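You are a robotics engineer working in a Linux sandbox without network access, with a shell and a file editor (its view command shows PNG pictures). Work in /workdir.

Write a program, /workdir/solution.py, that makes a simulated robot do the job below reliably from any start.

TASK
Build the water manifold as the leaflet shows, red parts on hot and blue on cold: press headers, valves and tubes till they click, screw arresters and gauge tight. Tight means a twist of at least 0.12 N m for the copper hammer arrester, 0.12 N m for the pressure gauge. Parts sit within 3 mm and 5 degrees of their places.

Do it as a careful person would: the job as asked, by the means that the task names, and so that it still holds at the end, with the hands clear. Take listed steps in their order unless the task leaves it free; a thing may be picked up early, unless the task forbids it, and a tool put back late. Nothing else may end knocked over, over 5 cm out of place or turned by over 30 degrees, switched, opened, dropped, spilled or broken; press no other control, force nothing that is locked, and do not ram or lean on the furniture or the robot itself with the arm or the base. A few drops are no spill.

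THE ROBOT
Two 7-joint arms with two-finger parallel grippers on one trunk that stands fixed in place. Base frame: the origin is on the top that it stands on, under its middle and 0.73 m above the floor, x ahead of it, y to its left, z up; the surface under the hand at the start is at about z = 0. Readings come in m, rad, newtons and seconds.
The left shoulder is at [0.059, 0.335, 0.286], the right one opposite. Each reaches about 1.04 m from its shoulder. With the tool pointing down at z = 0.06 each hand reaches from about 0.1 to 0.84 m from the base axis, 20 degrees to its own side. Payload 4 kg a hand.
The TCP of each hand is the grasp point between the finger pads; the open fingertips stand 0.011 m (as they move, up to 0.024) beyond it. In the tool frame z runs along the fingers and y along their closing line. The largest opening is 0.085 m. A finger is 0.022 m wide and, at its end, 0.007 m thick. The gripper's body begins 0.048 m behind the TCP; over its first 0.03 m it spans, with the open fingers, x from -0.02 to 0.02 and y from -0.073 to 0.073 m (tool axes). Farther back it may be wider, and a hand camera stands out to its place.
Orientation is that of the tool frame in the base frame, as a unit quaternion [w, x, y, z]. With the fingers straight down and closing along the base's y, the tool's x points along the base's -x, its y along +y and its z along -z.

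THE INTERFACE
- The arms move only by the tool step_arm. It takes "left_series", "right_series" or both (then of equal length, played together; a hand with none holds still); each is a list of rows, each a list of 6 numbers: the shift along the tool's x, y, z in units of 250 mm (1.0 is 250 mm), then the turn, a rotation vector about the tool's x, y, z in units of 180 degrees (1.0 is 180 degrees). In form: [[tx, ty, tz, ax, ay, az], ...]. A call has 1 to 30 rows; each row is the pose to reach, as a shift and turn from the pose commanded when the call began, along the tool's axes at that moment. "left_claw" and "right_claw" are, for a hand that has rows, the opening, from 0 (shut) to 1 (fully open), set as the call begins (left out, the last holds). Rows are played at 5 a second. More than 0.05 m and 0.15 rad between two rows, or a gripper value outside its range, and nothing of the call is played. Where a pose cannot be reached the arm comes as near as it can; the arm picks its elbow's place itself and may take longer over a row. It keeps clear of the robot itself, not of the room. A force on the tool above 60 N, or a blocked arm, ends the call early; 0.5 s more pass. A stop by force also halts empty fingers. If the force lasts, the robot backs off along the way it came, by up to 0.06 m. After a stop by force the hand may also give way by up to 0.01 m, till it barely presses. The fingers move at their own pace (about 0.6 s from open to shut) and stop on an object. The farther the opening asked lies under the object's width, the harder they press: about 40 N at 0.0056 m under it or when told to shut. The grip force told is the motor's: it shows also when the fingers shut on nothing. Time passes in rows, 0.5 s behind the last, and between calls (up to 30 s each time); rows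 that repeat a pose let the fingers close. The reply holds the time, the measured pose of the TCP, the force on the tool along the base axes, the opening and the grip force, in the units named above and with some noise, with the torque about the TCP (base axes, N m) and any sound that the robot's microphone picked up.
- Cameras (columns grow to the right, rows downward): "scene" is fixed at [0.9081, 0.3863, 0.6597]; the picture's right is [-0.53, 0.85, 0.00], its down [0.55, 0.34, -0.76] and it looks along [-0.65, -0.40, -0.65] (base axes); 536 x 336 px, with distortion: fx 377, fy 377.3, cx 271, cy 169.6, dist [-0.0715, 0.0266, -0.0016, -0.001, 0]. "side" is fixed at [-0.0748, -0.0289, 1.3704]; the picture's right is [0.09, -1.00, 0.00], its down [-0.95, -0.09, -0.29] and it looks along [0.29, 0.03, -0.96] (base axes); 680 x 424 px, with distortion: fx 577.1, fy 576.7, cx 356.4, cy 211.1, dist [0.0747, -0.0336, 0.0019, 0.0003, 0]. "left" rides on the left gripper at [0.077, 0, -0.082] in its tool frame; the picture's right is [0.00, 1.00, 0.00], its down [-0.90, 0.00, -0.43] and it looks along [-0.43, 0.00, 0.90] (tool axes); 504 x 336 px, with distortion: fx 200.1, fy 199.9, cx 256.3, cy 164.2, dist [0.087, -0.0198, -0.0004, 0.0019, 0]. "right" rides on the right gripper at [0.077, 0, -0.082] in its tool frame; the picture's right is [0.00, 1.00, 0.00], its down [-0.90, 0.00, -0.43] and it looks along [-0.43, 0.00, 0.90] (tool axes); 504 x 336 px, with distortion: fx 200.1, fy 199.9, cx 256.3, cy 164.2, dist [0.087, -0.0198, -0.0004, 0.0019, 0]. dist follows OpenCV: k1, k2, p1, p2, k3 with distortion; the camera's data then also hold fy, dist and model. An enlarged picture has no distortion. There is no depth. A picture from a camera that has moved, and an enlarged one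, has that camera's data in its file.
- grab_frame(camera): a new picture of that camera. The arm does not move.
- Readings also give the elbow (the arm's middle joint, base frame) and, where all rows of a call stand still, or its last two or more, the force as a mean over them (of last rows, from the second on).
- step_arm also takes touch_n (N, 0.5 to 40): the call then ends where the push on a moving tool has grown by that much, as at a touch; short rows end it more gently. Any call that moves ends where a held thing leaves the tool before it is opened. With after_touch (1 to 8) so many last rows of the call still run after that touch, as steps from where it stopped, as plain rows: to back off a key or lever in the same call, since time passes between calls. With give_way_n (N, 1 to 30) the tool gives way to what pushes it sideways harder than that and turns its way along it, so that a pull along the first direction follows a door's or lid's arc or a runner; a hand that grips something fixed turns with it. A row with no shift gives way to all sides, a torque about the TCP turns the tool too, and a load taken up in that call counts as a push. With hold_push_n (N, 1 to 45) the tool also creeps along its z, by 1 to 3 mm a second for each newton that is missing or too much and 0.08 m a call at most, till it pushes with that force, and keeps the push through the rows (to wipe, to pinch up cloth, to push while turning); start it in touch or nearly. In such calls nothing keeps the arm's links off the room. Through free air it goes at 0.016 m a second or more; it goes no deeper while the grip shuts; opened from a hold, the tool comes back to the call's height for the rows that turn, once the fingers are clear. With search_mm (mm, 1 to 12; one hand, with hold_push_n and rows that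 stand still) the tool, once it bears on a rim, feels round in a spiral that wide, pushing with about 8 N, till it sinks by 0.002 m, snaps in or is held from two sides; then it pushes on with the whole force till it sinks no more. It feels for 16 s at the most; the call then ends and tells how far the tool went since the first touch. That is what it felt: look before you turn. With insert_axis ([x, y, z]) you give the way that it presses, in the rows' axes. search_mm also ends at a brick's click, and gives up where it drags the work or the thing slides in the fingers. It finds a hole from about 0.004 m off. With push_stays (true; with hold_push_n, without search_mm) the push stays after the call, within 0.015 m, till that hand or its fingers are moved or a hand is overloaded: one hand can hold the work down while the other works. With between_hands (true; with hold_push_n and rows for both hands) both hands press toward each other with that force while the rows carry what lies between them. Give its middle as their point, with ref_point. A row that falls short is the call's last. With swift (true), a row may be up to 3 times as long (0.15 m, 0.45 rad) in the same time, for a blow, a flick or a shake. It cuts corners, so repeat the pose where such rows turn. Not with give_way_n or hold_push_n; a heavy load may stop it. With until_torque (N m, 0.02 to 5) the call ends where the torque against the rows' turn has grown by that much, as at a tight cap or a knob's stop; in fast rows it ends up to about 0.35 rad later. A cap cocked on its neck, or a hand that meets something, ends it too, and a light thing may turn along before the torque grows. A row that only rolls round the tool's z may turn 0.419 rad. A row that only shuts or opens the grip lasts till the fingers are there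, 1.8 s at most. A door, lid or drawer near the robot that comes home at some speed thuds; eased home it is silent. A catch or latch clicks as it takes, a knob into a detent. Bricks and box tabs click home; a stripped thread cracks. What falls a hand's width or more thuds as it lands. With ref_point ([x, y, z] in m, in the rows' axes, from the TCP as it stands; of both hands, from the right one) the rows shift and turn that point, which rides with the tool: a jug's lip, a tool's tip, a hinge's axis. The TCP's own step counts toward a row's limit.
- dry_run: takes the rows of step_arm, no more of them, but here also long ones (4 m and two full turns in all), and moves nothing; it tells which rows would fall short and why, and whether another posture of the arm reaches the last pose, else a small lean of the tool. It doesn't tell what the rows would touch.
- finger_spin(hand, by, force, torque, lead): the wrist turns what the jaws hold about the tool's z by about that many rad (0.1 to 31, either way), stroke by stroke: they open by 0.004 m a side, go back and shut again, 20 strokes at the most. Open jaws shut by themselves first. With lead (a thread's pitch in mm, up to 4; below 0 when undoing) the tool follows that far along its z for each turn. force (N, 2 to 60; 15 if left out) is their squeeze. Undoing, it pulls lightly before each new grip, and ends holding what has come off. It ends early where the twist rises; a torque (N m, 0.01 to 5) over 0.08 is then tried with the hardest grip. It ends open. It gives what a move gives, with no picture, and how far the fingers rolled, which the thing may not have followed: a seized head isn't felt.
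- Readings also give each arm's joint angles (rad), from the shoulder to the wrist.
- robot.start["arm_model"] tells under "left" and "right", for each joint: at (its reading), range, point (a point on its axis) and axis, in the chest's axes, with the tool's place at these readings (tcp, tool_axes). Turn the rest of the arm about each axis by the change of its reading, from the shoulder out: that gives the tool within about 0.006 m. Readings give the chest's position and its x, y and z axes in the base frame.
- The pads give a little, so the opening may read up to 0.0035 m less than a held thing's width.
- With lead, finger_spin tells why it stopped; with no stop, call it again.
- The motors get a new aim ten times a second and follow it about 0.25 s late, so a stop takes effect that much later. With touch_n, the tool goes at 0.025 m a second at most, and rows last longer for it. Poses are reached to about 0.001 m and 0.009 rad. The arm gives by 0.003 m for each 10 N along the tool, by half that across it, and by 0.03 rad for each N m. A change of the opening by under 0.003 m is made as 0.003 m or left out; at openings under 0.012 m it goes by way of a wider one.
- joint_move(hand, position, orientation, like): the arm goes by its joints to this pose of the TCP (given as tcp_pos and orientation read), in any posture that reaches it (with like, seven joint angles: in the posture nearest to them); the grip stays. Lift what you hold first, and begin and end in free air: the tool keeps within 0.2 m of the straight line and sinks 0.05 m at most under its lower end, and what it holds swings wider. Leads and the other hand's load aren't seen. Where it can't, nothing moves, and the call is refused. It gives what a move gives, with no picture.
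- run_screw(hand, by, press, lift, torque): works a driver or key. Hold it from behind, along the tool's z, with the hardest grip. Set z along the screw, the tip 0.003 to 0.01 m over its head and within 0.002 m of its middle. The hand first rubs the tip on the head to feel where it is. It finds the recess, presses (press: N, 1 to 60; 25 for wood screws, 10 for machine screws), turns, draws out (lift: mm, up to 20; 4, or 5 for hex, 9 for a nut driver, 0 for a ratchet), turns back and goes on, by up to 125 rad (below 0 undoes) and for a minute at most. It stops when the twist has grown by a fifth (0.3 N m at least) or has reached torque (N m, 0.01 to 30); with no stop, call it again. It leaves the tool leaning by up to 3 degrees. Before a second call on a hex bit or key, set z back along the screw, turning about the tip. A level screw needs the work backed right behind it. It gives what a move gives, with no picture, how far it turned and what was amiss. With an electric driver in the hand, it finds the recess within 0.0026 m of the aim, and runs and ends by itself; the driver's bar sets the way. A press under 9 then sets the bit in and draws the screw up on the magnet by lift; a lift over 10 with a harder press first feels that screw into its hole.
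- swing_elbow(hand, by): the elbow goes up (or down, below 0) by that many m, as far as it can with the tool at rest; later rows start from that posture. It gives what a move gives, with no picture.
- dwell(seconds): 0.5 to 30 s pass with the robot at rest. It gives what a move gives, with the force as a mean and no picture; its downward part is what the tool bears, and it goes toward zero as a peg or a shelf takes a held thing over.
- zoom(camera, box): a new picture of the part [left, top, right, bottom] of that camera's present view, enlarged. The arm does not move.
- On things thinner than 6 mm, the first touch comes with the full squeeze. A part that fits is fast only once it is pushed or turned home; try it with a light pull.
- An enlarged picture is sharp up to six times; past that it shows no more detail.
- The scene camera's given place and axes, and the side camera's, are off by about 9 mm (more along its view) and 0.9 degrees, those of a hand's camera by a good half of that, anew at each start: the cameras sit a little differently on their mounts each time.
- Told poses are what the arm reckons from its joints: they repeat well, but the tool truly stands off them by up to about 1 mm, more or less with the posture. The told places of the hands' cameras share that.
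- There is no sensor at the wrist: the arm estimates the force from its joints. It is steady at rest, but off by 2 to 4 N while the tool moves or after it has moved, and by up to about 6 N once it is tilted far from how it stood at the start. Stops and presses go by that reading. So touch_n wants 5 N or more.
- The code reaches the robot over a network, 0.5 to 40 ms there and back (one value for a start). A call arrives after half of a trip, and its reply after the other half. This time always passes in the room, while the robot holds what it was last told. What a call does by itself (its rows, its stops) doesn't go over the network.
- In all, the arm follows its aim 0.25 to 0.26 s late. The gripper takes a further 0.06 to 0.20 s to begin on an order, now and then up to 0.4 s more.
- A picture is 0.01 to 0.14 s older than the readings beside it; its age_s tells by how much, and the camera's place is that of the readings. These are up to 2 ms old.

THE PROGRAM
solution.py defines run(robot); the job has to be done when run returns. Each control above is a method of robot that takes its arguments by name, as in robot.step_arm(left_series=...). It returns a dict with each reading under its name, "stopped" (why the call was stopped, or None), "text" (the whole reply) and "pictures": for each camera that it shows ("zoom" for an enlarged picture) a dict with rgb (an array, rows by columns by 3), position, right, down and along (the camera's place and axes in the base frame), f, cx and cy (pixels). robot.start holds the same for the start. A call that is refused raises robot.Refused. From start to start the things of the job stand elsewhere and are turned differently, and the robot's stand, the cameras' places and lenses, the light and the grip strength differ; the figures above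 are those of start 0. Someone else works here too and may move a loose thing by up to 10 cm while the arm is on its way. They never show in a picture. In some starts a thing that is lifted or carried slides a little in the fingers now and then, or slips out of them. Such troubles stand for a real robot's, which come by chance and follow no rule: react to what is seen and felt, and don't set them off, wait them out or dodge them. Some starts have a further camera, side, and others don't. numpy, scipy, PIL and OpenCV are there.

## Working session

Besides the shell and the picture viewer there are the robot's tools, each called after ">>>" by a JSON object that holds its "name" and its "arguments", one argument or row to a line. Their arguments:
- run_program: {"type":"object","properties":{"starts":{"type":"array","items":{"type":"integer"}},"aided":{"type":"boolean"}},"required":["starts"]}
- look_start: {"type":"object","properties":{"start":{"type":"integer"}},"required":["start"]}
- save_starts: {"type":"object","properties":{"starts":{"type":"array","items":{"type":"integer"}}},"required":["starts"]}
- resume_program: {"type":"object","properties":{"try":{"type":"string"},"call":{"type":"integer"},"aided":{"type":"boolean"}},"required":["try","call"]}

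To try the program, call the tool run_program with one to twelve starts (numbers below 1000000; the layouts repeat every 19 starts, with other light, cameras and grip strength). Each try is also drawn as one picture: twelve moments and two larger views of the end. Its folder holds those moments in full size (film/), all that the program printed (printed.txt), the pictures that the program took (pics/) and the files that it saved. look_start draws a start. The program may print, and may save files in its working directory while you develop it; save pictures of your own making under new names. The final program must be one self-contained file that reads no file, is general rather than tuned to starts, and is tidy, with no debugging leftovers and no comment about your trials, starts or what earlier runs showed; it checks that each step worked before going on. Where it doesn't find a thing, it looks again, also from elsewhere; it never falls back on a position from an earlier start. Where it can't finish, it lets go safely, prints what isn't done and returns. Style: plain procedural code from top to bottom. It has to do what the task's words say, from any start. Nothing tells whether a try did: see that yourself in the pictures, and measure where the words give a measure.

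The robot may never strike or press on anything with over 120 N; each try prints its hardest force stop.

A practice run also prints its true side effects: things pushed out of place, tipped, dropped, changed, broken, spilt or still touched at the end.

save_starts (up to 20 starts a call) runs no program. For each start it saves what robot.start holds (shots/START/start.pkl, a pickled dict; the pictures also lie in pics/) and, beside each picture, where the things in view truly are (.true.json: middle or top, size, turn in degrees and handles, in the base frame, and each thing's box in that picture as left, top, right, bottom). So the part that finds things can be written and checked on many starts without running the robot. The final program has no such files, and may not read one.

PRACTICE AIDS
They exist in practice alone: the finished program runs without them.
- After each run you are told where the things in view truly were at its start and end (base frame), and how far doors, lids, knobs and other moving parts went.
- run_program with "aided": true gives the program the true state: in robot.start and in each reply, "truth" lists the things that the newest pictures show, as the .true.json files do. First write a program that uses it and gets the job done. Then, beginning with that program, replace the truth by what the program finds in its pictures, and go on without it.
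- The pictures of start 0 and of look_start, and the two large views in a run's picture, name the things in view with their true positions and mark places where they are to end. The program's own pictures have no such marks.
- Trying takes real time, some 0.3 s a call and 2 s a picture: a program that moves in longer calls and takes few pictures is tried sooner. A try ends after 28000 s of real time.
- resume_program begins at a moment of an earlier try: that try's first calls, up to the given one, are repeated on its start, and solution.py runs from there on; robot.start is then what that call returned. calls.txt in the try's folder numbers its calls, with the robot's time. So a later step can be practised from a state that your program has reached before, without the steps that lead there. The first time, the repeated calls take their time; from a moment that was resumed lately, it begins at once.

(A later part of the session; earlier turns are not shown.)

>>> {"name": "run_program", "arguments": {
  "starts": [6012,6013,6014,6015,6016,6017,6018,6019,6020,6021,6022,6023],
  "aided": false
}}

```text
start 6012: the program ran to its end; ended at 1563 s after 582 calls; force stops 0; side effects: none; picture: runs/035_start6012/film.png
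truly, at the start (base frame, m): hot water header middle [0.405, 0.062, 0.026], turned -91.0 degrees; cold water header middle [0.455, 0.038, 0.026], turned -90.0 degrees; copper hammer arrester middle [0.52, 0.338, 0.014], turned -3.0 degrees; copper hammer arrester middle [0.433, -0.178, 0.014], turned -80.0 degrees; pressure gauge middle [0.566, -0.283, 0.024], turned 154.0 degrees; blue handled valve middle [0.473, -0.34, 0.011], turned -38.0 degrees; blue handled valve middle [0.232, -0.343, 0.011], turned 52.0 degrees; blue handled valve middle [0.141, -0.177, 0.011], turned 14.0 degrees; red handled valve middle [0.161, 0.166, 0.011], turned 29.0 degrees; red handled valve middle [0.361, 0.286, 0.011], turned -71.0 degrees; red handled valve middle [0.183, 0.002, 0.011], turned -3.0 degrees; red tube middle [0.24, 0.342, 0.051], turned -90.0 degrees; red tube middle [0.3, 0.342, 0.051], turned -90.0 degrees; red tube middle [0.36, 0.342, 0.051], turned -90.0 degrees; blue tube middle [0.24, -0.288, 0.051], turned -90.0 degrees; blue tube middle [0.3, -0.288, 0.051], turned -90.0 degrees
truly, at the end (base frame, m): hot water header middle [0.242, 0.027, 0.044], turned -90.0 degrees; cold water header middle [0.328, 0.027, 0.044], turned -90.0 degrees; copper hammer arrester middle [0.242, -0.056, 0.102], turned -21.0 degrees; copper hammer arrester middle [0.328, -0.028, 0.102], turned 2.0 degrees; pressure gauge middle [0.328, -0.083, 0.076], turned 178.0 degrees; blue handled valve middle [0.322, 0.137, 0.082], turned -91.0 degrees; blue handled valve middle [0.322, 0.082, 0.082], turned -90.0 degrees; blue handled valve middle [0.322, 0.027, 0.082], turned -89.0 degrees; red handled valve middle [0.236, 0.054, 0.082], turned -89.0 degrees; red handled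 valve middle [0.236, 0.11, 0.082], turned -91.0 degrees; red handled valve middle [0.236, -0.001, 0.082], turned -89.0 degrees; red tube middle [0.242, -0.001, 0.139], turned -61.0 degrees; red tube middle [0.242, 0.054, 0.139], turned 179.0 degrees; red tube middle [0.242, 0.109, 0.139], turned -151.0 degrees; blue tube middle [0.328, 0.137, 0.139], turned 0.0 degrees; blue tube middle [0.328, 0.027, 0.139], turned -90.0 degrees
Trying again: the left arm was stopped on its way: stopped (left hand): the held thing left the tool; the commanded pose is now the measured one
The manifold is built.

start 6013: the program ran to its end; ended at 1801 s after 725 calls; force stops 0; side effects: none; picture: runs/035_start6013/film.png
truly, at the start (base frame, m): hot water header middle [0.39, 0.024, 0.026], turned -85.0 degrees; cold water header middle [0.471, 0.027, 0.026], turned -90.0 degrees; copper hammer arrester middle [0.322, 0.242, 0.014], turned 151.0 degrees; copper hammer arrester middle [0.352, -0.248, 0.014], turned 2.0 degrees; pressure gauge middle [0.444, -0.32, 0.024], turned 58.0 degrees; blue handled valve middle [0.27, -0.37, 0.011], turned -155.0 degrees; blue handled valve middle [0.374, -0.162, 0.013], turned 70.0 degrees; blue handled valve middle [0.214, -0.199, 0.011], turned 32.0 degrees; red handled valve middle [0.179, 0.324, 0.011], turned 70.0 degrees; red handled valve middle [0.141, 0.182, 0.011], turned -156.0 degrees; red handled valve middle [0.446, 0.335, 0.011], turned -32.0 degrees; red tube middle [0.24, 0.342, 0.051], turned -90.0 degrees; red tube middle [0.3, 0.342, 0.051], turned -90.0 degrees; red tube middle [0.36, 0.342, 0.051], turned -90.0 degrees; blue tube middle [0.24, -0.288, 0.051], turned -90.0 degrees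; blue tube middle [0.3, -0.288, 0.051], turned -90.0 degrees
truly, at the end (base frame, m): hot water header middle [0.242, 0.027, 0.044], turned -90.0 degrees; cold water header middle [0.328, 0.027, 0.044], turned -90.0 degrees; copper hammer arrester middle [0.242, -0.056, 0.102], turned 113.0 degrees; copper hammer arrester middle [0.328, -0.028, 0.102], turned 143.0 degrees; pressure gauge middle [0.328, -0.083, 0.076], turned 92.0 degrees; blue handled valve middle [0.322, 0.137, 0.082], turned -91.0 degrees; blue handled valve middle [0.322, 0.027, 0.082], turned -91.0 degrees; blue handled valve middle [0.322, 0.082, 0.082], turned -89.0 degrees; red handled valve middle [0.236, 0.055, 0.082], turned -91.0 degrees; red handled valve middle [0.236, 0.0, 0.082], turned -91.0 degrees; red handled valve middle [0.236, 0.11, 0.082], turned -91.0 degrees; red tube middle [0.242, -0.001, 0.139], turned -90.0 degrees; red tube middle [0.242, 0.054, 0.139], turned 179.0 degrees; red tube middle [0.242, 0.109, 0.139], turned 179.0 degrees; blue tube middle [0.328, 0.137, 0.139], turned -60.0 degrees; blue tube middle [0.328, 0.027, 0.139], turned -60.0 degrees
Trying again: the red header slipped in the fingers
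Trying again: the red header sits askew in the fingers
Trying again: the blue valve slipped in the fingers
Trying again: the left arm was stopped on its way: stopped (left hand): the held thing left the tool; the commanded pose is now the measured one
Trying again: the red valve slipped in the fingers
The manifold is built.

start 6014: the program ran to its end; ended at 1654 s after 646 calls; force stops 0; side effects: none; picture: runs/035_start6014/film.png
truly, at the start (base frame, m): hot water header middle [0.396, 0.007, 0.026], turned -84.0 degrees; cold water header middle [0.461, 0.029, 0.026], turned -92.0 degrees; copper hammer arrester middle [0.177, 0.22, 0.014], turned -19.0 degrees; copper hammer arrester middle [0.07, -0.216, 0.014], turned 44.0 degrees; pressure gauge middle [0.224, -0.37, 0.024], turned -146.0 degrees; blue handled valve middle [0.545, -0.311, 0.011], turned 135.0 degrees; blue handled valve middle [0.342, -0.175, 0.011], turned -110.0 degrees; blue handled valve middle [0.162, -0.097, 0.011], turned 139.0 degrees; red handled valve middle [0.183, 0.34, 0.011], turned 46.0 degrees; red handled valve middle [0.404, 0.239, 0.011], turned 122.0 degrees; red handled valve middle [0.514, 0.33, 0.011], turned -111.0 degrees; red tube middle [0.24, 0.342, 0.051], turned -90.0 degrees; red tube middle [0.3, 0.342, 0.051], turned -90.0 degrees; red tube middle [0.36, 0.342, 0.051], turned -90.0 degrees; blue tube middle [0.24, -0.288, 0.051], turned -90.0 degrees; blue tube middle [0.3, -0.288, 0.051], turned -90.0 degrees
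truly, at the end (base frame, m): hot water header middle [0.242, 0.027, 0.044], turned -90.0 degrees; cold water header middle [0.328, 0.027, 0.044], turned -90.0 degrees; copper hammer arrester middle [0.328, -0.028, 0.102], turned -143.0 degrees; copper hammer arrester middle [0.242, -0.055, 0.102], turned 145.0 degrees; pressure gauge middle [0.328, -0.083, 0.076], turned -175.0 degrees; blue handled valve middle [0.322, 0.137, 0.082], turned -91.0 degrees; blue handled valve middle [0.322, 0.027, 0.082], turned -90.0 degrees; blue handled valve middle [0.322, 0.082, 0.082], turned -90.0 degrees; red handled valve middle [0.236, 0.054, 0.082], turned -90.0 degrees; red handled valve middle [0.236, 0.0, 0.082], turned -90.0 degrees; red handled valve middle [0.236, 0.109, 0.082], turned -90.0 degrees; red tube middle [0.242, 0.0, 0.139], turned -91.0 degrees; red tube middle [0.242, 0.055, 0.139], turned 179.0 degrees; red tube middle [0.242, 0.11, 0.139], turned -152.0 degrees; blue tube middle [0.328, 0.137, 0.139], turned -90.0 degrees; blue tube middle [0.328, 0.082, 0.139], turned -121.0 degrees
The manifold is built.

start 6015: the program ran to its end; ended at 1788 s after 721 calls; force stops 0; side effects: none; picture: runs/035_start6015/film.png
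truly, at the start (base frame, m): hot water header middle [0.401, 0.01, 0.015], turned 87.0 degrees; cold water header middle [0.476, 0.01, 0.026], turned -92.0 degrees; copper hammer arrester middle [0.479, 0.262, 0.014], turned 16.0 degrees; copper hammer arrester middle [0.36, -0.36, 0.014], turned -28.0 degrees; pressure gauge middle [0.442, -0.282, 0.024], turned 23.0 degrees; blue handled valve middle [0.564, -0.254, 0.011], turned -161.0 degrees; blue handled valve middle [0.167, 0.014, 0.011], turned -147.0 degrees; blue handled valve middle [0.464, -0.19, 0.011], turned 79.0 degrees; red handled valve middle [0.18, 0.142, 0.011], turned -16.0 degrees; red handled valve middle [0.357, 0.221, 0.011], turned -41.0 degrees; red handled valve middle [0.205, 0.258, 0.011], turned -153.0 degrees; red tube middle [0.24, 0.342, 0.051], turned -90.0 degrees; red tube middle [0.3, 0.342, 0.051], turned -90.0 degrees; red tube middle [0.36, 0.342, 0.051], turned -90.0 degrees; blue tube middle [0.24, -0.288, 0.051], turned -90.0 degrees; blue tube middle [0.3, -0.288, 0.051], turned -90.0 degrees
truly, at the end (base frame, m): hot water header middle [0.242, 0.027, 0.044], turned -90.0 degrees; cold water header middle [0.328, 0.027, 0.044], turned -90.0 degrees; copper hammer arrester middle [0.328, -0.028, 0.102], turned -26.0 degrees; copper hammer arrester middle [0.242, -0.056, 0.102], turned -2.0 degrees; pressure gauge middle [0.328, -0.083, 0.076], turned 84.0 degrees; blue handled valve middle [0.322, 0.137, 0.082], turned -90.0 degrees; blue handled valve middle [0.322, 0.027, 0.082], turned -89.0 degrees; blue handled valve middle [0.322, 0.082, 0.082], turned -91.0 degrees; red handled valve middle [0.236, -0.001, 0.082], turned -90.0 degrees; red handled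 valve middle [0.235, 0.109, 0.082], turned -90.0 degrees; red handled valve middle [0.236, 0.055, 0.082], turned -91.0 degrees; red tube middle [0.242, -0.001, 0.139], turned -61.0 degrees; red tube middle [0.242, 0.054, 0.139], turned 179.0 degrees; red tube middle [0.242, 0.109, 0.139], turned -151.0 degrees; blue tube middle [0.328, 0.137, 0.139], turned -74.0 degrees; blue tube middle [0.328, 0.027, 0.139], turned -90.0 degrees
Trying again: the right arm was stopped on its way: stopped (right hand): the held thing left the tool; the commanded pose is now the measured one
Trying again: the right arm was stopped on its way: stopped (right hand): the held thing left the tool; the commanded pose is now the measured one
Trying again: the right arm was stopped on its way: stopped (right hand): the held thing left the tool; the commanded pose is now the measured one
Trying again: the red valve sits askew in the fingers
The manifold is built.

start 6016: the program ran to its end; ended at 1628 s after 636 calls; force stops 0; side effects: none; picture: runs/035_start6016/film.png
truly, at the start (base frame, m): hot water header middle [0.423, 0.171, 0.026], turned -92.0 degrees; cold water header middle [0.482, 0.216, 0.026], turned -92.0 degrees; copper hammer arrester middle [0.167, 0.416, 0.014], turned -7.0 degrees; copper hammer arrester middle [0.43, -0.047, 0.014], turned 105.0 degrees; pressure gauge middle [0.489, -0.151, 0.024], turned 155.0 degrees; blue handled valve middle [0.119, -0.049, 0.011], turned 117.0 degrees; blue handled valve middle [0.146, 0.19, 0.011], turned 109.0 degrees; blue handled valve middle [0.526, -0.057, 0.011], turned -2.0 degrees; red handled valve middle [0.321, 0.483, 0.011], turned 100.0 degrees; red handled valve middle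 [0.426, 0.437, 0.011], turned -44.0 degrees; red handled valve middle [0.521, 0.495, 0.011], turned 166.0 degrees; red tube middle [0.24, 0.542, 0.051], turned -90.0 degrees; red tube middle [0.3, 0.542, 0.051], turned -90.0 degrees; red tube middle [0.36, 0.542, 0.051], turned -90.0 degrees; blue tube middle [0.24, -0.088, 0.051], turned -90.0 degrees; blue tube middle [0.3, -0.088, 0.051], turned -90.0 degrees
truly, at the end (base frame, m): hot water header middle [0.242, 0.227, 0.044], turned -90.0 degrees; cold water header middle [0.328, 0.227, 0.044], turned -90.0 degrees; copper hammer arrester middle [0.242, 0.144, 0.102], turned -144.0 degrees; copper hammer arrester middle [0.328, 0.172, 0.102], turned 117.0 degrees; pressure gauge middle [0.328, 0.117, 0.076], turned -175.0 degrees; blue handled valve middle [0.322, 0.282, 0.082], turned -90.0 degrees; blue handled valve middle [0.322, 0.227, 0.082], turned -91.0 degrees; blue handled valve middle [0.322, 0.337, 0.082], turned -90.0 degrees; red handled valve middle [0.236, 0.2, 0.082], turned -91.0 degrees; red handled valve middle [0.236, 0.254, 0.082], turned -90.0 degrees; red handled valve middle [0.236, 0.31, 0.082], turned -91.0 degrees; red tube middle [0.242, 0.199, 0.139], turned -150.0 degrees; red tube middle [0.242, 0.254, 0.139], turned -91.0 degrees; red tube middle [0.242, 0.309, 0.139], turned -150.0 degrees; blue tube middle [0.328, 0.337, 0.139], turned -29.0 degrees; blue tube middle [0.328, 0.227, 0.139], turned -119.0 degrees
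Trying again: the left arm was stopped on its way: stopped (left hand): the held thing left the tool; the commanded pose is now the measured one
Trying again: the left arm was stopped on its way: stopped (left hand): the held thing left the tool; the commanded pose is now the measured one
The manifold is built.

start 6017: the program ran to its end; ended at 2231 s after 868 calls; force stops 0; side effects: none; picture: runs/035_start6017/film.png
truly, at the start (base frame, m): hot water header middle [0.394, 0.057, 0.015], turned 86.0 degrees; cold water header middle [0.471, 0.227, 0.026], turned -90.0 degrees; copper hammer arrester middle [0.402, 0.385, 0.014], turned 88.0 degrees; copper hammer arrester middle [0.183, 0.12, 0.014], turned -80.0 degrees; pressure gauge middle [0.464, -0.155, 0.024], turned 11.0 degrees; blue handled valve middle [0.303, -0.004, 0.011], turned -66.0 degrees; blue handled valve middle [0.172, -0.152, 0.011], turned -52.0 degrees; blue handled valve middle [0.354, -0.161, 0.011], turned 7.0 degrees; red handled valve middle [0.167, 0.32, 0.011], turned -19.0 degrees; red handled valve middle [0.457, 0.422, 0.011], turned 168.0 degrees; red handled valve middle [0.1, 0.505, 0.011], turned 18.0 degrees; red tube middle [0.24, 0.542, 0.051], turned -90.0 degrees; red tube middle [0.3, 0.542, 0.051], turned -90.0 degrees; red tube middle [0.36, 0.542, 0.051], turned -90.0 degrees; blue tube middle [0.24, -0.088, 0.051], turned -90.0 degrees; blue tube middle [0.3, -0.088, 0.051], turned -90.0 degrees
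truly, at the end (base frame, m): hot water header middle [0.242, 0.227, 0.044], turned -90.0 degrees; cold water header middle [0.328, 0.227, 0.044], turned -90.0 degrees; copper hammer arrester middle [0.242, 0.145, 0.102], turned -149.0 degrees; copper hammer arrester middle [0.328, 0.172, 0.102], turned -35.0 degrees; pressure gauge middle [0.328, 0.117, 0.076], turned 72.0 degrees; blue handled valve middle [0.322, 0.227, 0.082], turned -89.0 degrees; blue handled valve middle [0.322, 0.337, 0.082], turned -91.0 degrees; blue handled valve middle [0.322, 0.282, 0.082], turned -89.0 degrees; red handled valve middle [0.236, 0.2, 0.082], turned -90.0 degrees; red handled valve middle [0.236, 0.255, 0.082], turned -90.0 degrees; red handled valve middle [0.236, 0.309, 0.082], turned -89.0 degrees; red tube middle [0.242, 0.2, 0.139], turned -150.0 degrees; red tube middle [0.242, 0.255, 0.139], turned -90.0 degrees; red tube middle [0.242, 0.31, 0.139], turned -149.0 degrees; blue tube middle [0.328, 0.337, 0.139], turned 0.0 degrees; blue tube middle [0.328, 0.227, 0.139], turned -90.0 degrees
Trying again: the blue header slipped in the fingers
Trying again: the left arm was stopped on its way: stopped (left hand): the held thing left the tool; the commanded pose is now the measured one
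Trying again: the red header slipped in the fingers
Trying again: the left arm was stopped on its way: stopped (left hand): the held thing left the tool; the commanded pose is now the measured one
Trying again: the left arm was stopped on its way: stopped (left hand): the held thing left the tool; the commanded pose is now the measured one
Trying again: the left arm was stopped on its way: stopped (left hand): the held thing left the tool; the commanded pose is now the measured one
Trying again: the left arm was stopped on its way: stopped in row 2 (left hand): the held thing left the tool; the commanded pose is now the measured one
The manifold is built.

start 6018: the program ran to its end; ended at 1572 s after 609 calls; force stops 0; side effects: none; picture: runs/035_start6018/film.png
truly, at the start (base frame, m): hot water header middle [0.385, 0.011, 0.026], turned -90.0 degrees; cold water header middle [0.47, 0.075, 0.026], turned -88.0 degrees; copper hammer arrester middle [0.48, 0.298, 0.014], turned -154.0 degrees; copper hammer arrester middle [0.441, -0.141, 0.014], turned 98.0 degrees; pressure gauge middle [0.611, -0.278, 0.024], turned 17.0 degrees; blue handled valve middle [0.112, -0.144, 0.011], turned -10.0 degrees; blue handled valve middle [0.314, -0.369, 0.011], turned -156.0 degrees; blue handled valve middle [0.237, -0.189, 0.011], turned -17.0 degrees; red handled valve middle [0.162, 0.157, 0.011], turned 122.0 degrees; red handled valve middle [0.267, 0.229, 0.011], turned -155.0 degrees; red handled valve middle [0.161, 0.291, 0.011], turned -165.0 degrees; red tube middle [0.24, 0.342, 0.051], turned -90.0 degrees; red tube middle [0.3, 0.342, 0.051], turned -90.0 degrees; red tube middle [0.36, 0.342, 0.051], turned -90.0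 degrees; blue tube middle [0.24, -0.288, 0.051], turned -90.0 degrees; blue tube middle [0.3, -0.288, 0.051], turned -90.0 degrees
truly, at the end (base frame, m): hot water header middle [0.242, 0.027, 0.044], turned -90.0 degrees; cold water header middle [0.328, 0.027, 0.044], turned -90.0 degrees; copper hammer arrester middle [0.242, -0.056, 0.102], turned -117.0 degrees; copper hammer arrester middle [0.328, -0.028, 0.102], turned 123.0 degrees; pressure gauge middle [0.328, -0.083, 0.076], turned 49.0 degrees; blue handled valve middle [0.322, 0.082, 0.082], turned -89.0 degrees; blue handled valve middle [0.322, 0.137, 0.082], turned -91.0 degrees; blue handled valve middle [0.322, 0.027, 0.082], turned -89.0 degrees; red handled valve middle [0.236, -0.001, 0.082], turned -89.0 degrees; red handled valve middle [0.236, 0.055, 0.082], turned -91.0 degrees; red handled valve middle [0.236, 0.109, 0.082], turned -89.0 degrees; red tube middle [0.242, -0.001, 0.139], turned -90.0 degrees; red tube middle [0.242, 0.054, 0.139], turned 180.0 degrees; red tube middle [0.242, 0.109, 0.139], turned -121.0 degrees; blue tube middle [0.328, 0.137, 0.139], turned -1.0 degrees; blue tube middle [0.328, 0.082, 0.139], turned -30.0 degrees
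The manifold is built.

start 6019: the program ran to its end; ended at 1752 s after 643 calls; force stops 0; side effects: none; picture: runs/035_start6019/film.png
truly, at the start (base frame, m): hot water header middle [0.407, 0.577, 0.015], turned -88.0 degrees; cold water header middle [0.487, 0.407, 0.026], turned -88.0 degrees; copper hammer arrester middle [0.477, 0.676, 0.014], turned -105.0 degrees; copper hammer arrester middle [0.347, 0.234, 0.014], turned -170.0 degrees; pressure gauge middle [0.1, 0.111, 0.024], turned 56.0 degrees; blue handled valve middle [0.143, 0.32, 0.011], turned 165.0 degrees; blue handled valve middle [0.096, 0.221, 0.011], turned -110.0 degrees; blue handled valve middle [0.464, 0.12, 0.011], turned -141.0 degrees; red handled valve middle [0.126, 0.479, 0.011], turned 20.0 degrees; red handled valve middle [0.172, 0.585, 0.011], turned 72.0 degrees; red handled valve middle [0.097, 0.691, 0.011], turned 25.0 degrees; red tube middle [0.24, 0.742, 0.051], turned -90.0 degrees; red tube middle [0.3, 0.742, 0.051], turned -90.0 degrees; red tube middle [0.36, 0.742, 0.051], turned -90.0 degrees; blue tube middle [0.24, 0.112, 0.051], turned -90.0 degrees; blue tube middle [0.3, 0.112, 0.051], turned -90.0 degrees
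truly, at the end (base frame, m): hot water header middle [0.242, 0.427, 0.044], turned -90.0 degrees; cold water header middle [0.328, 0.427, 0.044], turned -90.0 degrees; copper hammer arrester middle [0.242, 0.344, 0.102], turned -59.0 degrees; copper hammer arrester middle [0.328, 0.372, 0.102], turned -149.0 degrees; pressure gauge middle [0.328, 0.317, 0.076], turned -4.0 degrees; blue handled valve middle [0.322, 0.427, 0.082], turned -90.0 degrees; blue handled valve middle [0.322, 0.482, 0.082], turned -89.0 degrees; blue handled valve middle [0.322, 0.537, 0.082], turned -91.0 degrees; red handled valve middle [0.236, 0.454, 0.082], turned -90.0 degrees; red handled valve middle [0.236, 0.4, 0.082], turned -91.0 degrees; red handled valve middle [0.236, 0.509, 0.082], turned -90.0 degrees; red tube middle [0.242, 0.399, 0.139], turned -150.0 degrees; red tube middle [0.242, 0.454, 0.139], turned -89.0 degrees; red tube middle [0.242, 0.509, 0.139], turned -90.0 degrees; blue tube middle [0.328, 0.537, 0.139], turned -51.0 degrees; blue tube middle [0.328, 0.482, 0.139], turned -60.0 degrees
Trying again: the red valve sits turned in the fingers
Trying again: the left arm was stopped on its way: stopped (left hand): the held thing left the tool; the commanded pose is now the measured one
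Trying again: the left arm was stopped on its way: stopped (left hand): the held thing left the tool; the commanded pose is now the measured one
The manifold is built.

start 6020: the program ran to its end; ended at 1528 s after 598 calls; force stops 0; side effects: none; picture: runs/035_start6020/film.png
truly, at the start (base frame, m): hot water header middle [0.409, 0.083, 0.026], turned -94.0 degrees; cold water header middle [0.484, 0.106, 0.026], turned -93.0 degrees; copper hammer arrester middle [0.482, 0.335, 0.014], turned 80.0 degrees; copper hammer arrester middle [0.526, -0.168, 0.014], turned 89.0 degrees; pressure gauge middle [0.41, -0.255, 0.024], turned 55.0 degrees; blue handled valve middle [0.182, -0.203, 0.011], turned 6.0 degrees; blue handled valve middle [0.205, -0.302, 0.011], turned -171.0 degrees; blue handled valve middle [0.4, -0.12, 0.011], turned -36.0 degrees; red handled valve middle [0.406, 0.387, 0.011], turned -73.0 degrees; red handled valve middle [0.164, 0.272, 0.011], turned -145.0 degrees; red handled valve middle [0.394, 0.255, 0.011], turned -159.0 degrees; red tube middle [0.24, 0.442, 0.051], turned -90.0 degrees; red tube middle [0.3, 0.442, 0.051], turned -90.0 degrees; red tube middle [0.36, 0.442, 0.051], turned -90.0 degrees; blue tube middle [0.24, -0.188, 0.051], turned -90.0 degrees; blue tube middle [0.3, -0.188, 0.051], turned -90.0 degrees
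truly, at the end (base frame, m): hot water header middle [0.242, 0.127, 0.044], turned -90.0 degrees; cold water header middle [0.328, 0.127, 0.044], turned -90.0 degrees; copper hammer arrester middle [0.328, 0.072, 0.102], turned 31.0 degrees; copper hammer arrester middle [0.242, 0.044, 0.102], turned 121.0 degrees; pressure gauge middle [0.328, 0.017, 0.076], turned -11.0 degrees; blue handled valve middle [0.322, 0.182, 0.082], turned -90.0 degrees; blue handled valve middle [0.321, 0.237, 0.082], turned -89.0 degrees; blue handled valve middle [0.322, 0.127, 0.082], turned -90.0 degrees; red handled valve middle [0.236, 0.209, 0.082], turned -89.0 degrees; red handled valve middle [0.236, 0.099, 0.082], turned -89.0 degrees; red handled valve middle [0.236, 0.154, 0.082], turned -90.0 degrees; red tube middle [0.242, 0.099, 0.139], turned -90.0 degrees; red tube middle [0.242, 0.154, 0.139], turned -151.0 degrees; red tube middle [0.242, 0.209, 0.139], turned -60.0 degrees; blue tube middle [0.328, 0.237, 0.139], turned -30.0 degrees; blue tube middle [0.328, 0.127, 0.139], turned -90.0 degrees
The manifold is built.

start 6021: the program ran to its end; ended at 1550 s after 614 calls; force stops 0; side effects: none; picture: runs/035_start6021/film.png
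truly, at the start (base frame, m): hot water header middle [0.409, 0.049, 0.026], turned -89.0 degrees; cold water header middle [0.469, 0.099, 0.026], turned -94.0 degrees; copper hammer arrester middle [0.538, 0.319, 0.014], turned 10.0 degrees; copper hammer arrester middle [0.133, -0.186, 0.014], turned 47.0 degrees; pressure gauge middle [0.397, -0.351, 0.024], turned -14.0 degrees; blue handled valve middle [0.436, -0.259, 0.011], turned 161.0 degrees; blue handled valve middle [0.256, -0.226, 0.011], turned 7.0 degrees; blue handled valve middle [0.325, -0.165, 0.011], turned 139.0 degrees; red handled valve middle [0.23, 0.24, 0.011], turned 32.0 degrees; red handled valve middle [0.007, 0.159, 0.011], turned 129.0 degrees; red handled valve middle [0.183, 0.147, 0.011], turned 7.0 degrees; red tube middle [0.24, 0.342, 0.051], turned -90.0 degrees; red tube middle [0.3, 0.342, 0.051], turned -90.0 degrees; red tube middle [0.36, 0.342, 0.051], turned -90.0 degrees; blue tube middle [0.24, -0.288, 0.051], turned -90.0 degrees; blue tube middle [0.3, -0.288, 0.051], turned -90.0 degrees
truly, at the end (base frame, m): hot water header middle [0.242, 0.027, 0.044], turned -90.0 degrees; cold water header middle [0.328, 0.027, 0.044], turned -90.0 degrees; copper hammer arrester middle [0.242, -0.056, 0.102], turned -119.0 degrees; copper hammer arrester middle [0.328, -0.028, 0.102], turned -82.0 degrees; pressure gauge middle [0.328, -0.083, 0.076], turned 45.0 degrees; blue handled valve middle [0.322, 0.137, 0.082], turned -90.0 degrees; blue handled valve middle [0.322, 0.082, 0.082], turned -89.0 degrees; blue handled valve middle [0.322, 0.027, 0.082], turned -90.0 degrees; red handled valve middle [0.236, 0.054, 0.082], turned -90.0 degrees; red handled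 valve middle [0.236, 0.109, 0.082], turned -89.0 degrees; red handled valve middle [0.236, 0.0, 0.082], turned -91.0 degrees; red tube middle [0.242, -0.001, 0.139], turned -60.0 degrees; red tube middle [0.242, 0.054, 0.139], turned -180.0 degrees; red tube middle [0.242, 0.109, 0.139], turned -120.0 degrees; blue tube middle [0.328, 0.137, 0.139], turned 0.0 degrees; blue tube middle [0.328, 0.027, 0.139], turned -120.0 degrees
The manifold is built.

start 6022: the program ran to its end; ended at 1589 s after 628 calls; force stops 0; side effects: none; picture: runs/035_start6022/film.png
truly, at the start (base frame, m): hot water header middle [0.383, 0.43, 0.026], turned -90.0 degrees; cold water header middle [0.466, 0.427, 0.026], turned -94.0 degrees; copper hammer arrester middle [0.077, 0.62, 0.014], turned -78.0 degrees; copper hammer arrester middle [0.3, 0.178, 0.014], turned 175.0 degrees; pressure gauge middle [0.485, 0.087, 0.024], turned -130.0 degrees; blue handled valve middle [0.181, 0.318, 0.011], turned -13.0 degrees; blue handled valve middle [0.234, 0.048, 0.011], turned -179.0 degrees; blue handled valve middle [0.43, 0.227, 0.011], turned -78.0 degrees; red handled valve middle [0.117, 0.504, 0.011], turned 21.0 degrees; red handled valve middle [0.181, 0.389, 0.011], turned -11.0 degrees; red handled valve middle [0.389, 0.612, 0.011], turned 152.0 degrees; red tube middle [0.24, 0.742, 0.051], turned -90.0 degrees; red tube middle [0.3, 0.742, 0.051], turned -90.0 degrees; red tube middle [0.36, 0.742, 0.051], turned -90.0 degrees; blue tube middle [0.24, 0.112, 0.051], turned -90.0 degrees; blue tube middle [0.3, 0.112, 0.051], turned -90.0 degrees
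truly, at the end (base frame, m): hot water header middle [0.242, 0.427, 0.044], turned -90.0 degrees; cold water header middle [0.328, 0.427, 0.044], turned -90.0 degrees; copper hammer arrester middle [0.242, 0.345, 0.102], turned 32.0 degrees; copper hammer arrester middle [0.328, 0.372, 0.102], turned 89.0 degrees; pressure gauge middle [0.328, 0.317, 0.076], turned -135.0 degrees; blue handled valve middle [0.322, 0.427, 0.082], turned -90.0 degrees; blue handled valve middle [0.322, 0.537, 0.082], turned -90.0 degrees; blue handled valve middle [0.322, 0.482, 0.082], turned -88.0 degrees; red handled valve middle [0.235, 0.509, 0.082], turned -90.0 degrees; red handled valve middle [0.236, 0.4, 0.082], turned -90.0 degrees; red handled valve middle [0.236, 0.454, 0.082], turned -89.0 degrees; red tube middle [0.242, 0.4, 0.139], turned -150.0 degrees; red tube middle [0.242, 0.455, 0.139], turned -150.0 degrees; red tube middle [0.242, 0.51, 0.139], turned -60.0 degrees; blue tube middle [0.328, 0.537, 0.139], turned 0.0 degrees; blue tube middle [0.328, 0.427, 0.139], turned -60.0 degrees
Trying again: the left arm was stopped on its way: stopped (left hand): the held thing left the tool; the commanded pose is now the measured one
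Trying again: the left arm was stopped on its way: stopped (left hand): the held thing left the tool; the commanded pose is now the measured one
The manifold is built.

start 6023: the program ran to its end; ended at 1423 s after 551 calls; force stops 0; side effects: none; picture: runs/035_start6023/film.png
truly, at the start (base frame, m): hot water header middle [0.403, 0.028, 0.026], turned -85.0 degrees; cold water header middle [0.464, -0.006, 0.026], turned -91.0 degrees; copper hammer arrester middle [0.442, 0.195, 0.014], turned 163.0 degrees; copper hammer arrester middle [0.459, -0.339, 0.014], turned 33.0 degrees; pressure gauge middle [0.466, -0.203, 0.024], turned -47.0 degrees; blue handled valve middle [0.147, -0.115, 0.011], turned 0.0 degrees; blue handled valve middle [0.302, -0.165, 0.012], turned 56.0 degrees; blue handled valve middle [0.324, -0.369, 0.011], turned -10.0 degrees; red handled valve middle [0.127, 0.04, 0.011], turned 13.0 degrees; red handled valve middle [0.341, 0.262, 0.011], turned 71.0 degrees; red handled valve middle [0.497, 0.296, 0.011], turned -77.0 degrees; red tube middle [0.24, 0.342, 0.051], turned -90.0 degrees; red tube middle [0.3, 0.342, 0.051], turned -90.0 degrees; red tube middle [0.36, 0.342, 0.051], turned -90.0 degrees; blue tube middle [0.24, -0.288, 0.051], turned -90.0 degrees; blue tube middle [0.3, -0.288, 0.051], turned -90.0 degrees
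truly, at the end (base frame, m): hot water header middle [0.242, 0.027, 0.044], turned -90.0 degrees; cold water header middle [0.328, 0.027, 0.044], turned -90.0 degrees; copper hammer arrester middle [0.328, -0.028, 0.102], turned -119.0 degrees; copper hammer arrester middle [0.242, -0.055, 0.102], turned 152.0 degrees; pressure gauge middle [0.328, -0.083, 0.076], turned -84.0 degrees; blue handled valve middle [0.322, 0.082, 0.082], turned -89.0 degrees; blue handled valve middle [0.322, 0.027, 0.082], turned -90.0 degrees; blue handled valve middle [0.322, 0.137, 0.082], turned -91.0 degrees; red handled valve middle [0.236, -0.001, 0.082], turned -88.0 degrees; red handled valve middle [0.236, 0.054, 0.082], turned -89.0 degrees; red handled valve middle [0.235, 0.109, 0.082], turned -89.0 degrees; red tube middle [0.242, 0.0, 0.139], turned -90.0 degrees; red tube middle [0.242, 0.055, 0.139], turned -180.0 degrees; red tube middle [0.242, 0.11, 0.139], turned -120.0 degrees; blue tube middle [0.328, 0.137, 0.139], turned -59.0 degrees; blue tube middle [0.328, 0.027, 0.139], turned -90.0 degrees
The manifold is built.
```

```bash
cd /workdir; ls runs/035_start6012 runs/035_start6012/film; python -c "
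from PIL import Image
import glob
for f in sorted(glob.glob('runs/035_start6012/film/*.png'))[-4:]+['runs/035_start6012/film.png']: print(f, Image.open(f).size)"; ls runs/035_start6012/pics | tail -8; tail -12 runs/035_start6012/calls.txt | cut -c1-260
```

```text
runs/035_start6012:
calls.txt
film
film.png
pics
printed.txt
solution.py

runs/035_start6012/film:
00_0s.png
01_30s.png
02_61s.png
03_138s.png
04_179s.png
05_321s.png
06_460s.png
07_636s.png
08_787s.png
09_1087s.png
10_1338s.png
11_1563s.png
runs/035_start6012/film/08_787s.png (640, 400)
runs/035_start6012/film/09_1087s.png (640, 400)
runs/035_start6012/film/10_1338s.png (640, 400)
runs/035_start6012/film/11_1563s.png (640, 400)
runs/035_start6012/film.png (1280, 1000)
600_zoom.json
600_zoom.png
610_zoom.json
610_zoom.png
618_zoom.json
618_zoom.png
620_zoom.json
620_zoom.png
570 1547.9 s step_arm
571 1548.0 s zoom
572 1548.8 s step_arm
573 1548.9 s zoom
574 1549.7 s step_arm
575 1551.4 s step_arm
576 1553.3 s step_arm
577 1554.0 s step_arm
578 1554.9 s step_arm
579 1556.6 s step_arm
580 1559.9 s joint_move
581 1563.0 s joint_move
```

View /workdir/runs/035_start6012/film.png

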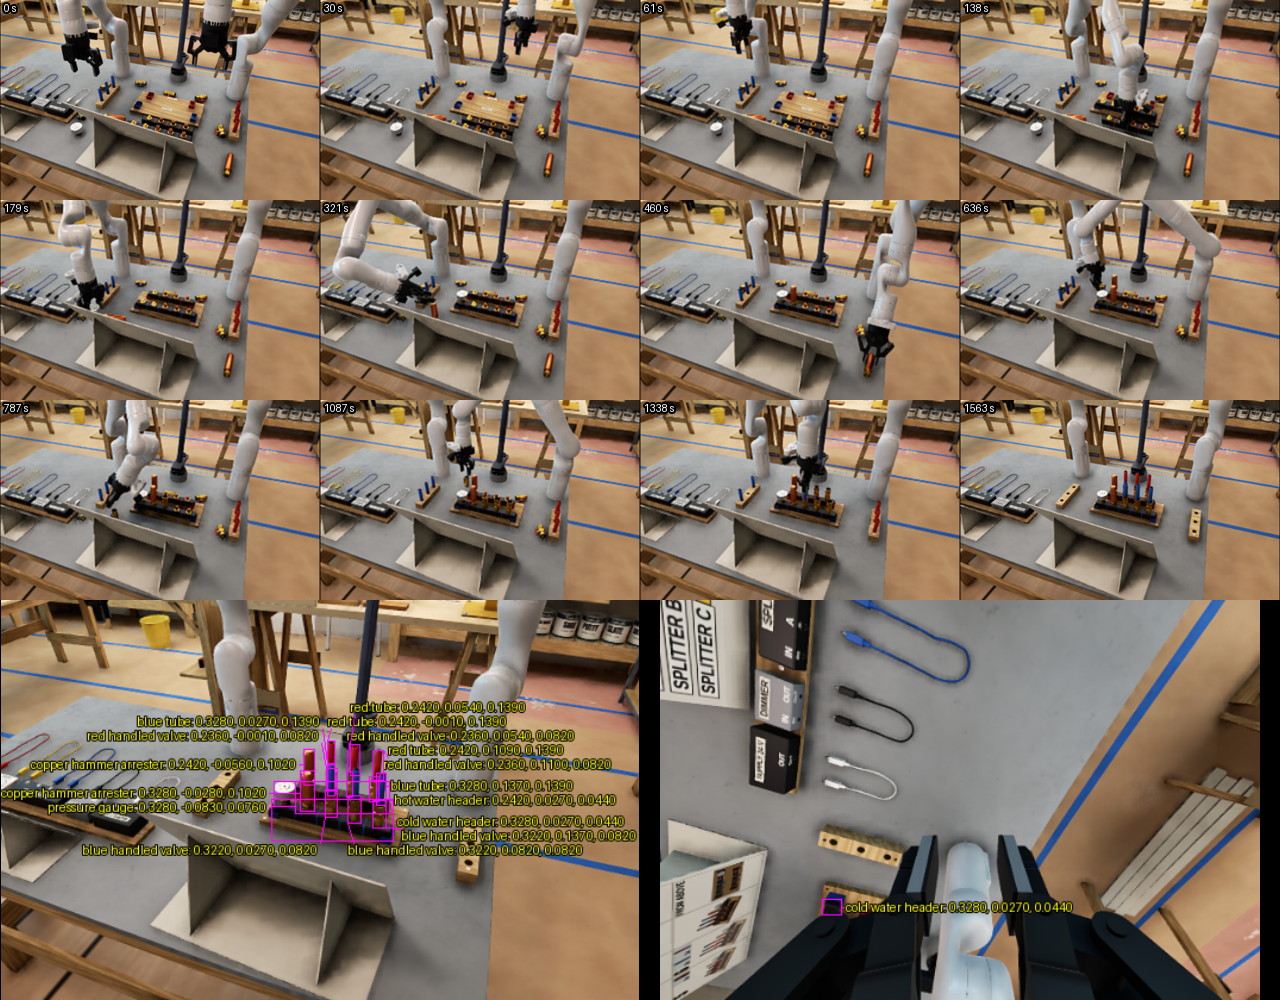

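```bash
cd /workdir; cat > tmp/ends.py <<'EOF'
import glob, sys, numpy as np, cv2
from PIL import Image, ImageDraw
run=sys.argv[1]
tiles=[]
for d in sorted(glob.glob(f'runs/{run}_start*')):
    im=Image.open(sorted(glob.glob(d+'/film/*.png'))[-1]).convert('RGB')
    first=Image.open(sorted(glob.glob(d+'/film/*.png'))[-3]).convert('RGB')
    a=np.asarray(im).astype(int); b=np.asarray(first).astype(int)
    blue=(a[...,2]>a[...,0]+35)&(a[...,2]>a[...,1]+20)&(np.abs(a-b).sum(2)>60)
    blue[:90]=0
    s=cv2.GaussianBlur(blue.astype(np.float32),(0,0),18)
    y,x=np.unravel_index(s.argmax(),s.shape)
    t=im.crop((x-100,y-65,x+80,y+70)).resize((540,405),Image.LANCZOS)
    ImageDraw.Draw(t).text((5,5),d[-4:],fill=(255,255,0))
    tiles.append(t)
W=3
for part in range(0,len(tiles),6):
    sh=Image.new('RGB',(540*W,405*2))
    for i,t in enumerate(tiles[part:part+6]): sh.paste(t,(540*(i%W),405*(i//W)))
    sh.save(f'tmp/ends{part//6}.png')
EOF
python tmp/ends.py 035; cat runs/035_start6017/printed.txt
```

```text
Trying again: the blue header slipped in the fingers
Trying again: the left arm was stopped on its way: stopped (left hand): the held thing left the tool; the commanded pose is now the measured one
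Trying again: the red header slipped in the fingers
Trying again: the left arm was stopped on its way: stopped (left hand): the held thing left the tool; the commanded pose is now the measured one
Trying again: the left arm was stopped on its way: stopped (left hand): the held thing left the tool; the commanded pose is now the measured one
Trying again: the left arm was stopped on its way: stopped (left hand): the held thing left the tool; the commanded pose is now the measured one
Trying again: the left arm was stopped on its way: stopped in row 2 (left hand): the held thing left the tool; the commanded pose is now the measured one
The manifold is built.
```

View /workdir/tmp/ends0.png

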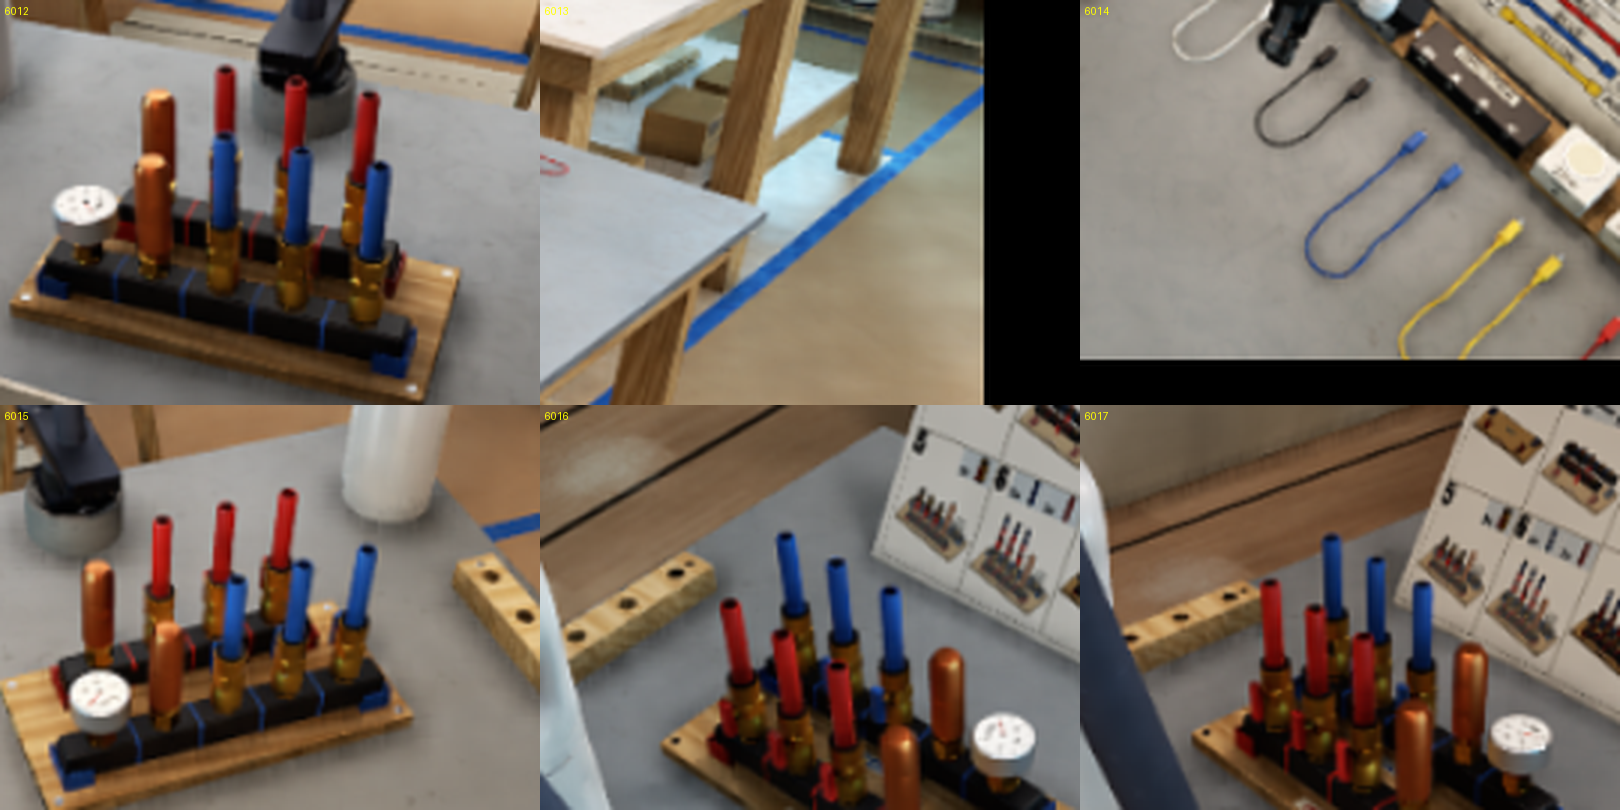

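View /workdir/tmp/ends1.png

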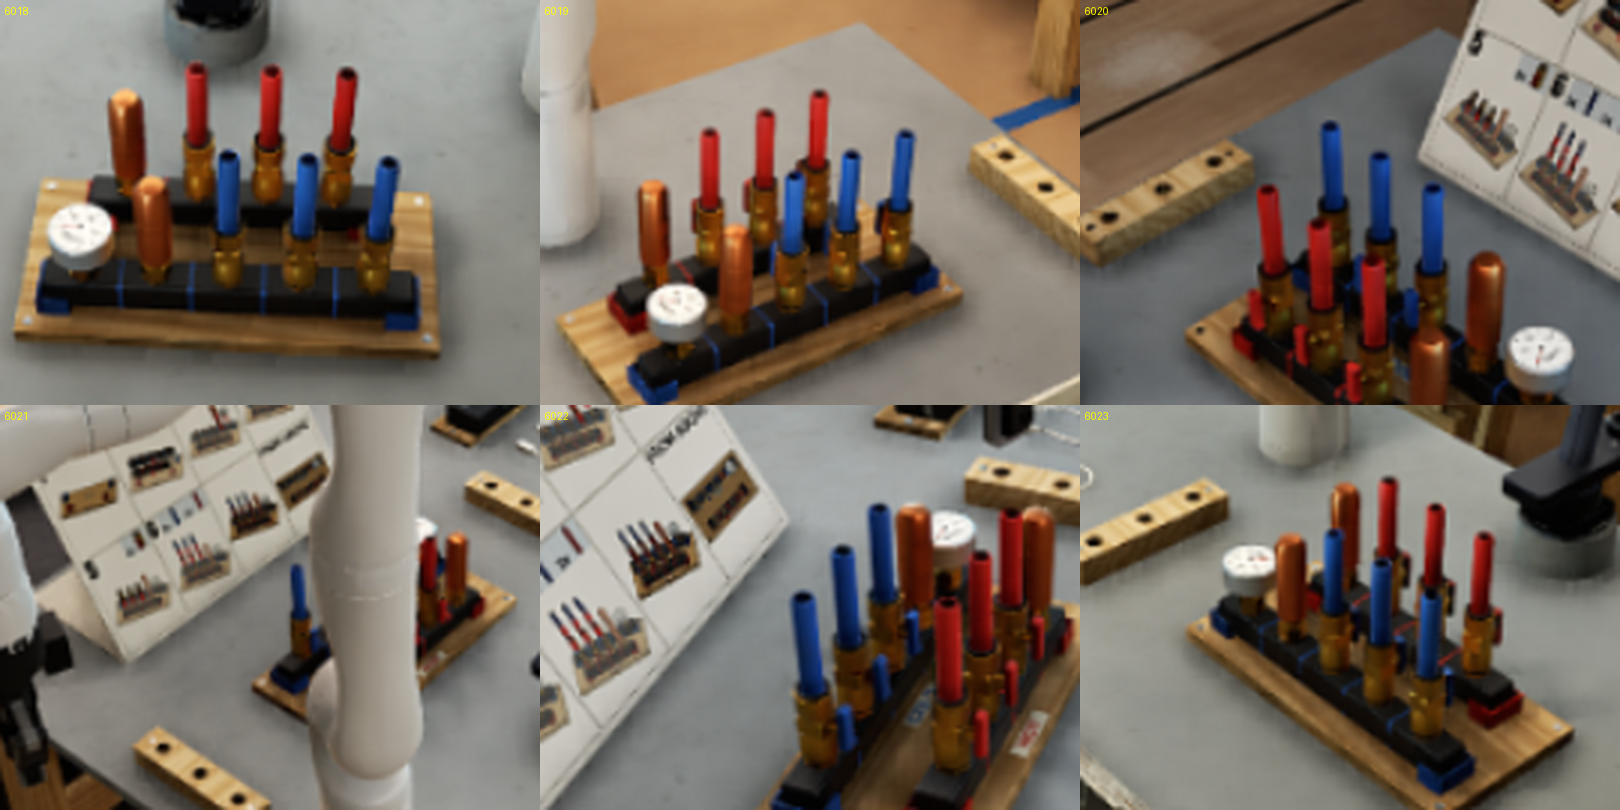

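```bash
cd /workdir; python - <<'EOF'
import glob
from PIL import Image, ImageDraw
sh=Image.new('RGB',(1680,1260))
for r,s in enumerate((6013,6014,6021)):
    d=f'runs/035_start{s}'
    im=Image.open(sorted(glob.glob(d+'/film/*.png'))[-1]).convert('RGB'); sh.paste(im,(0,420*r))
    z=sorted(glob.glob(d+'/pics/*_zoom.png'),key=lambda f:int(f.split('/')[-1].split('_')[0]))
    for k,f in enumerate((z[-5],z[-2])):
        t=Image.open(f).convert('RGB'); t.thumbnail((520,415)); sh.paste(t,(640+520*k,420*r))
    ImageDraw.Draw(sh).text((5,420*r+5),str(s),fill=(255,255,0))
sh.save('tmp/o.png')
EOF
```

```text
(no output)
```

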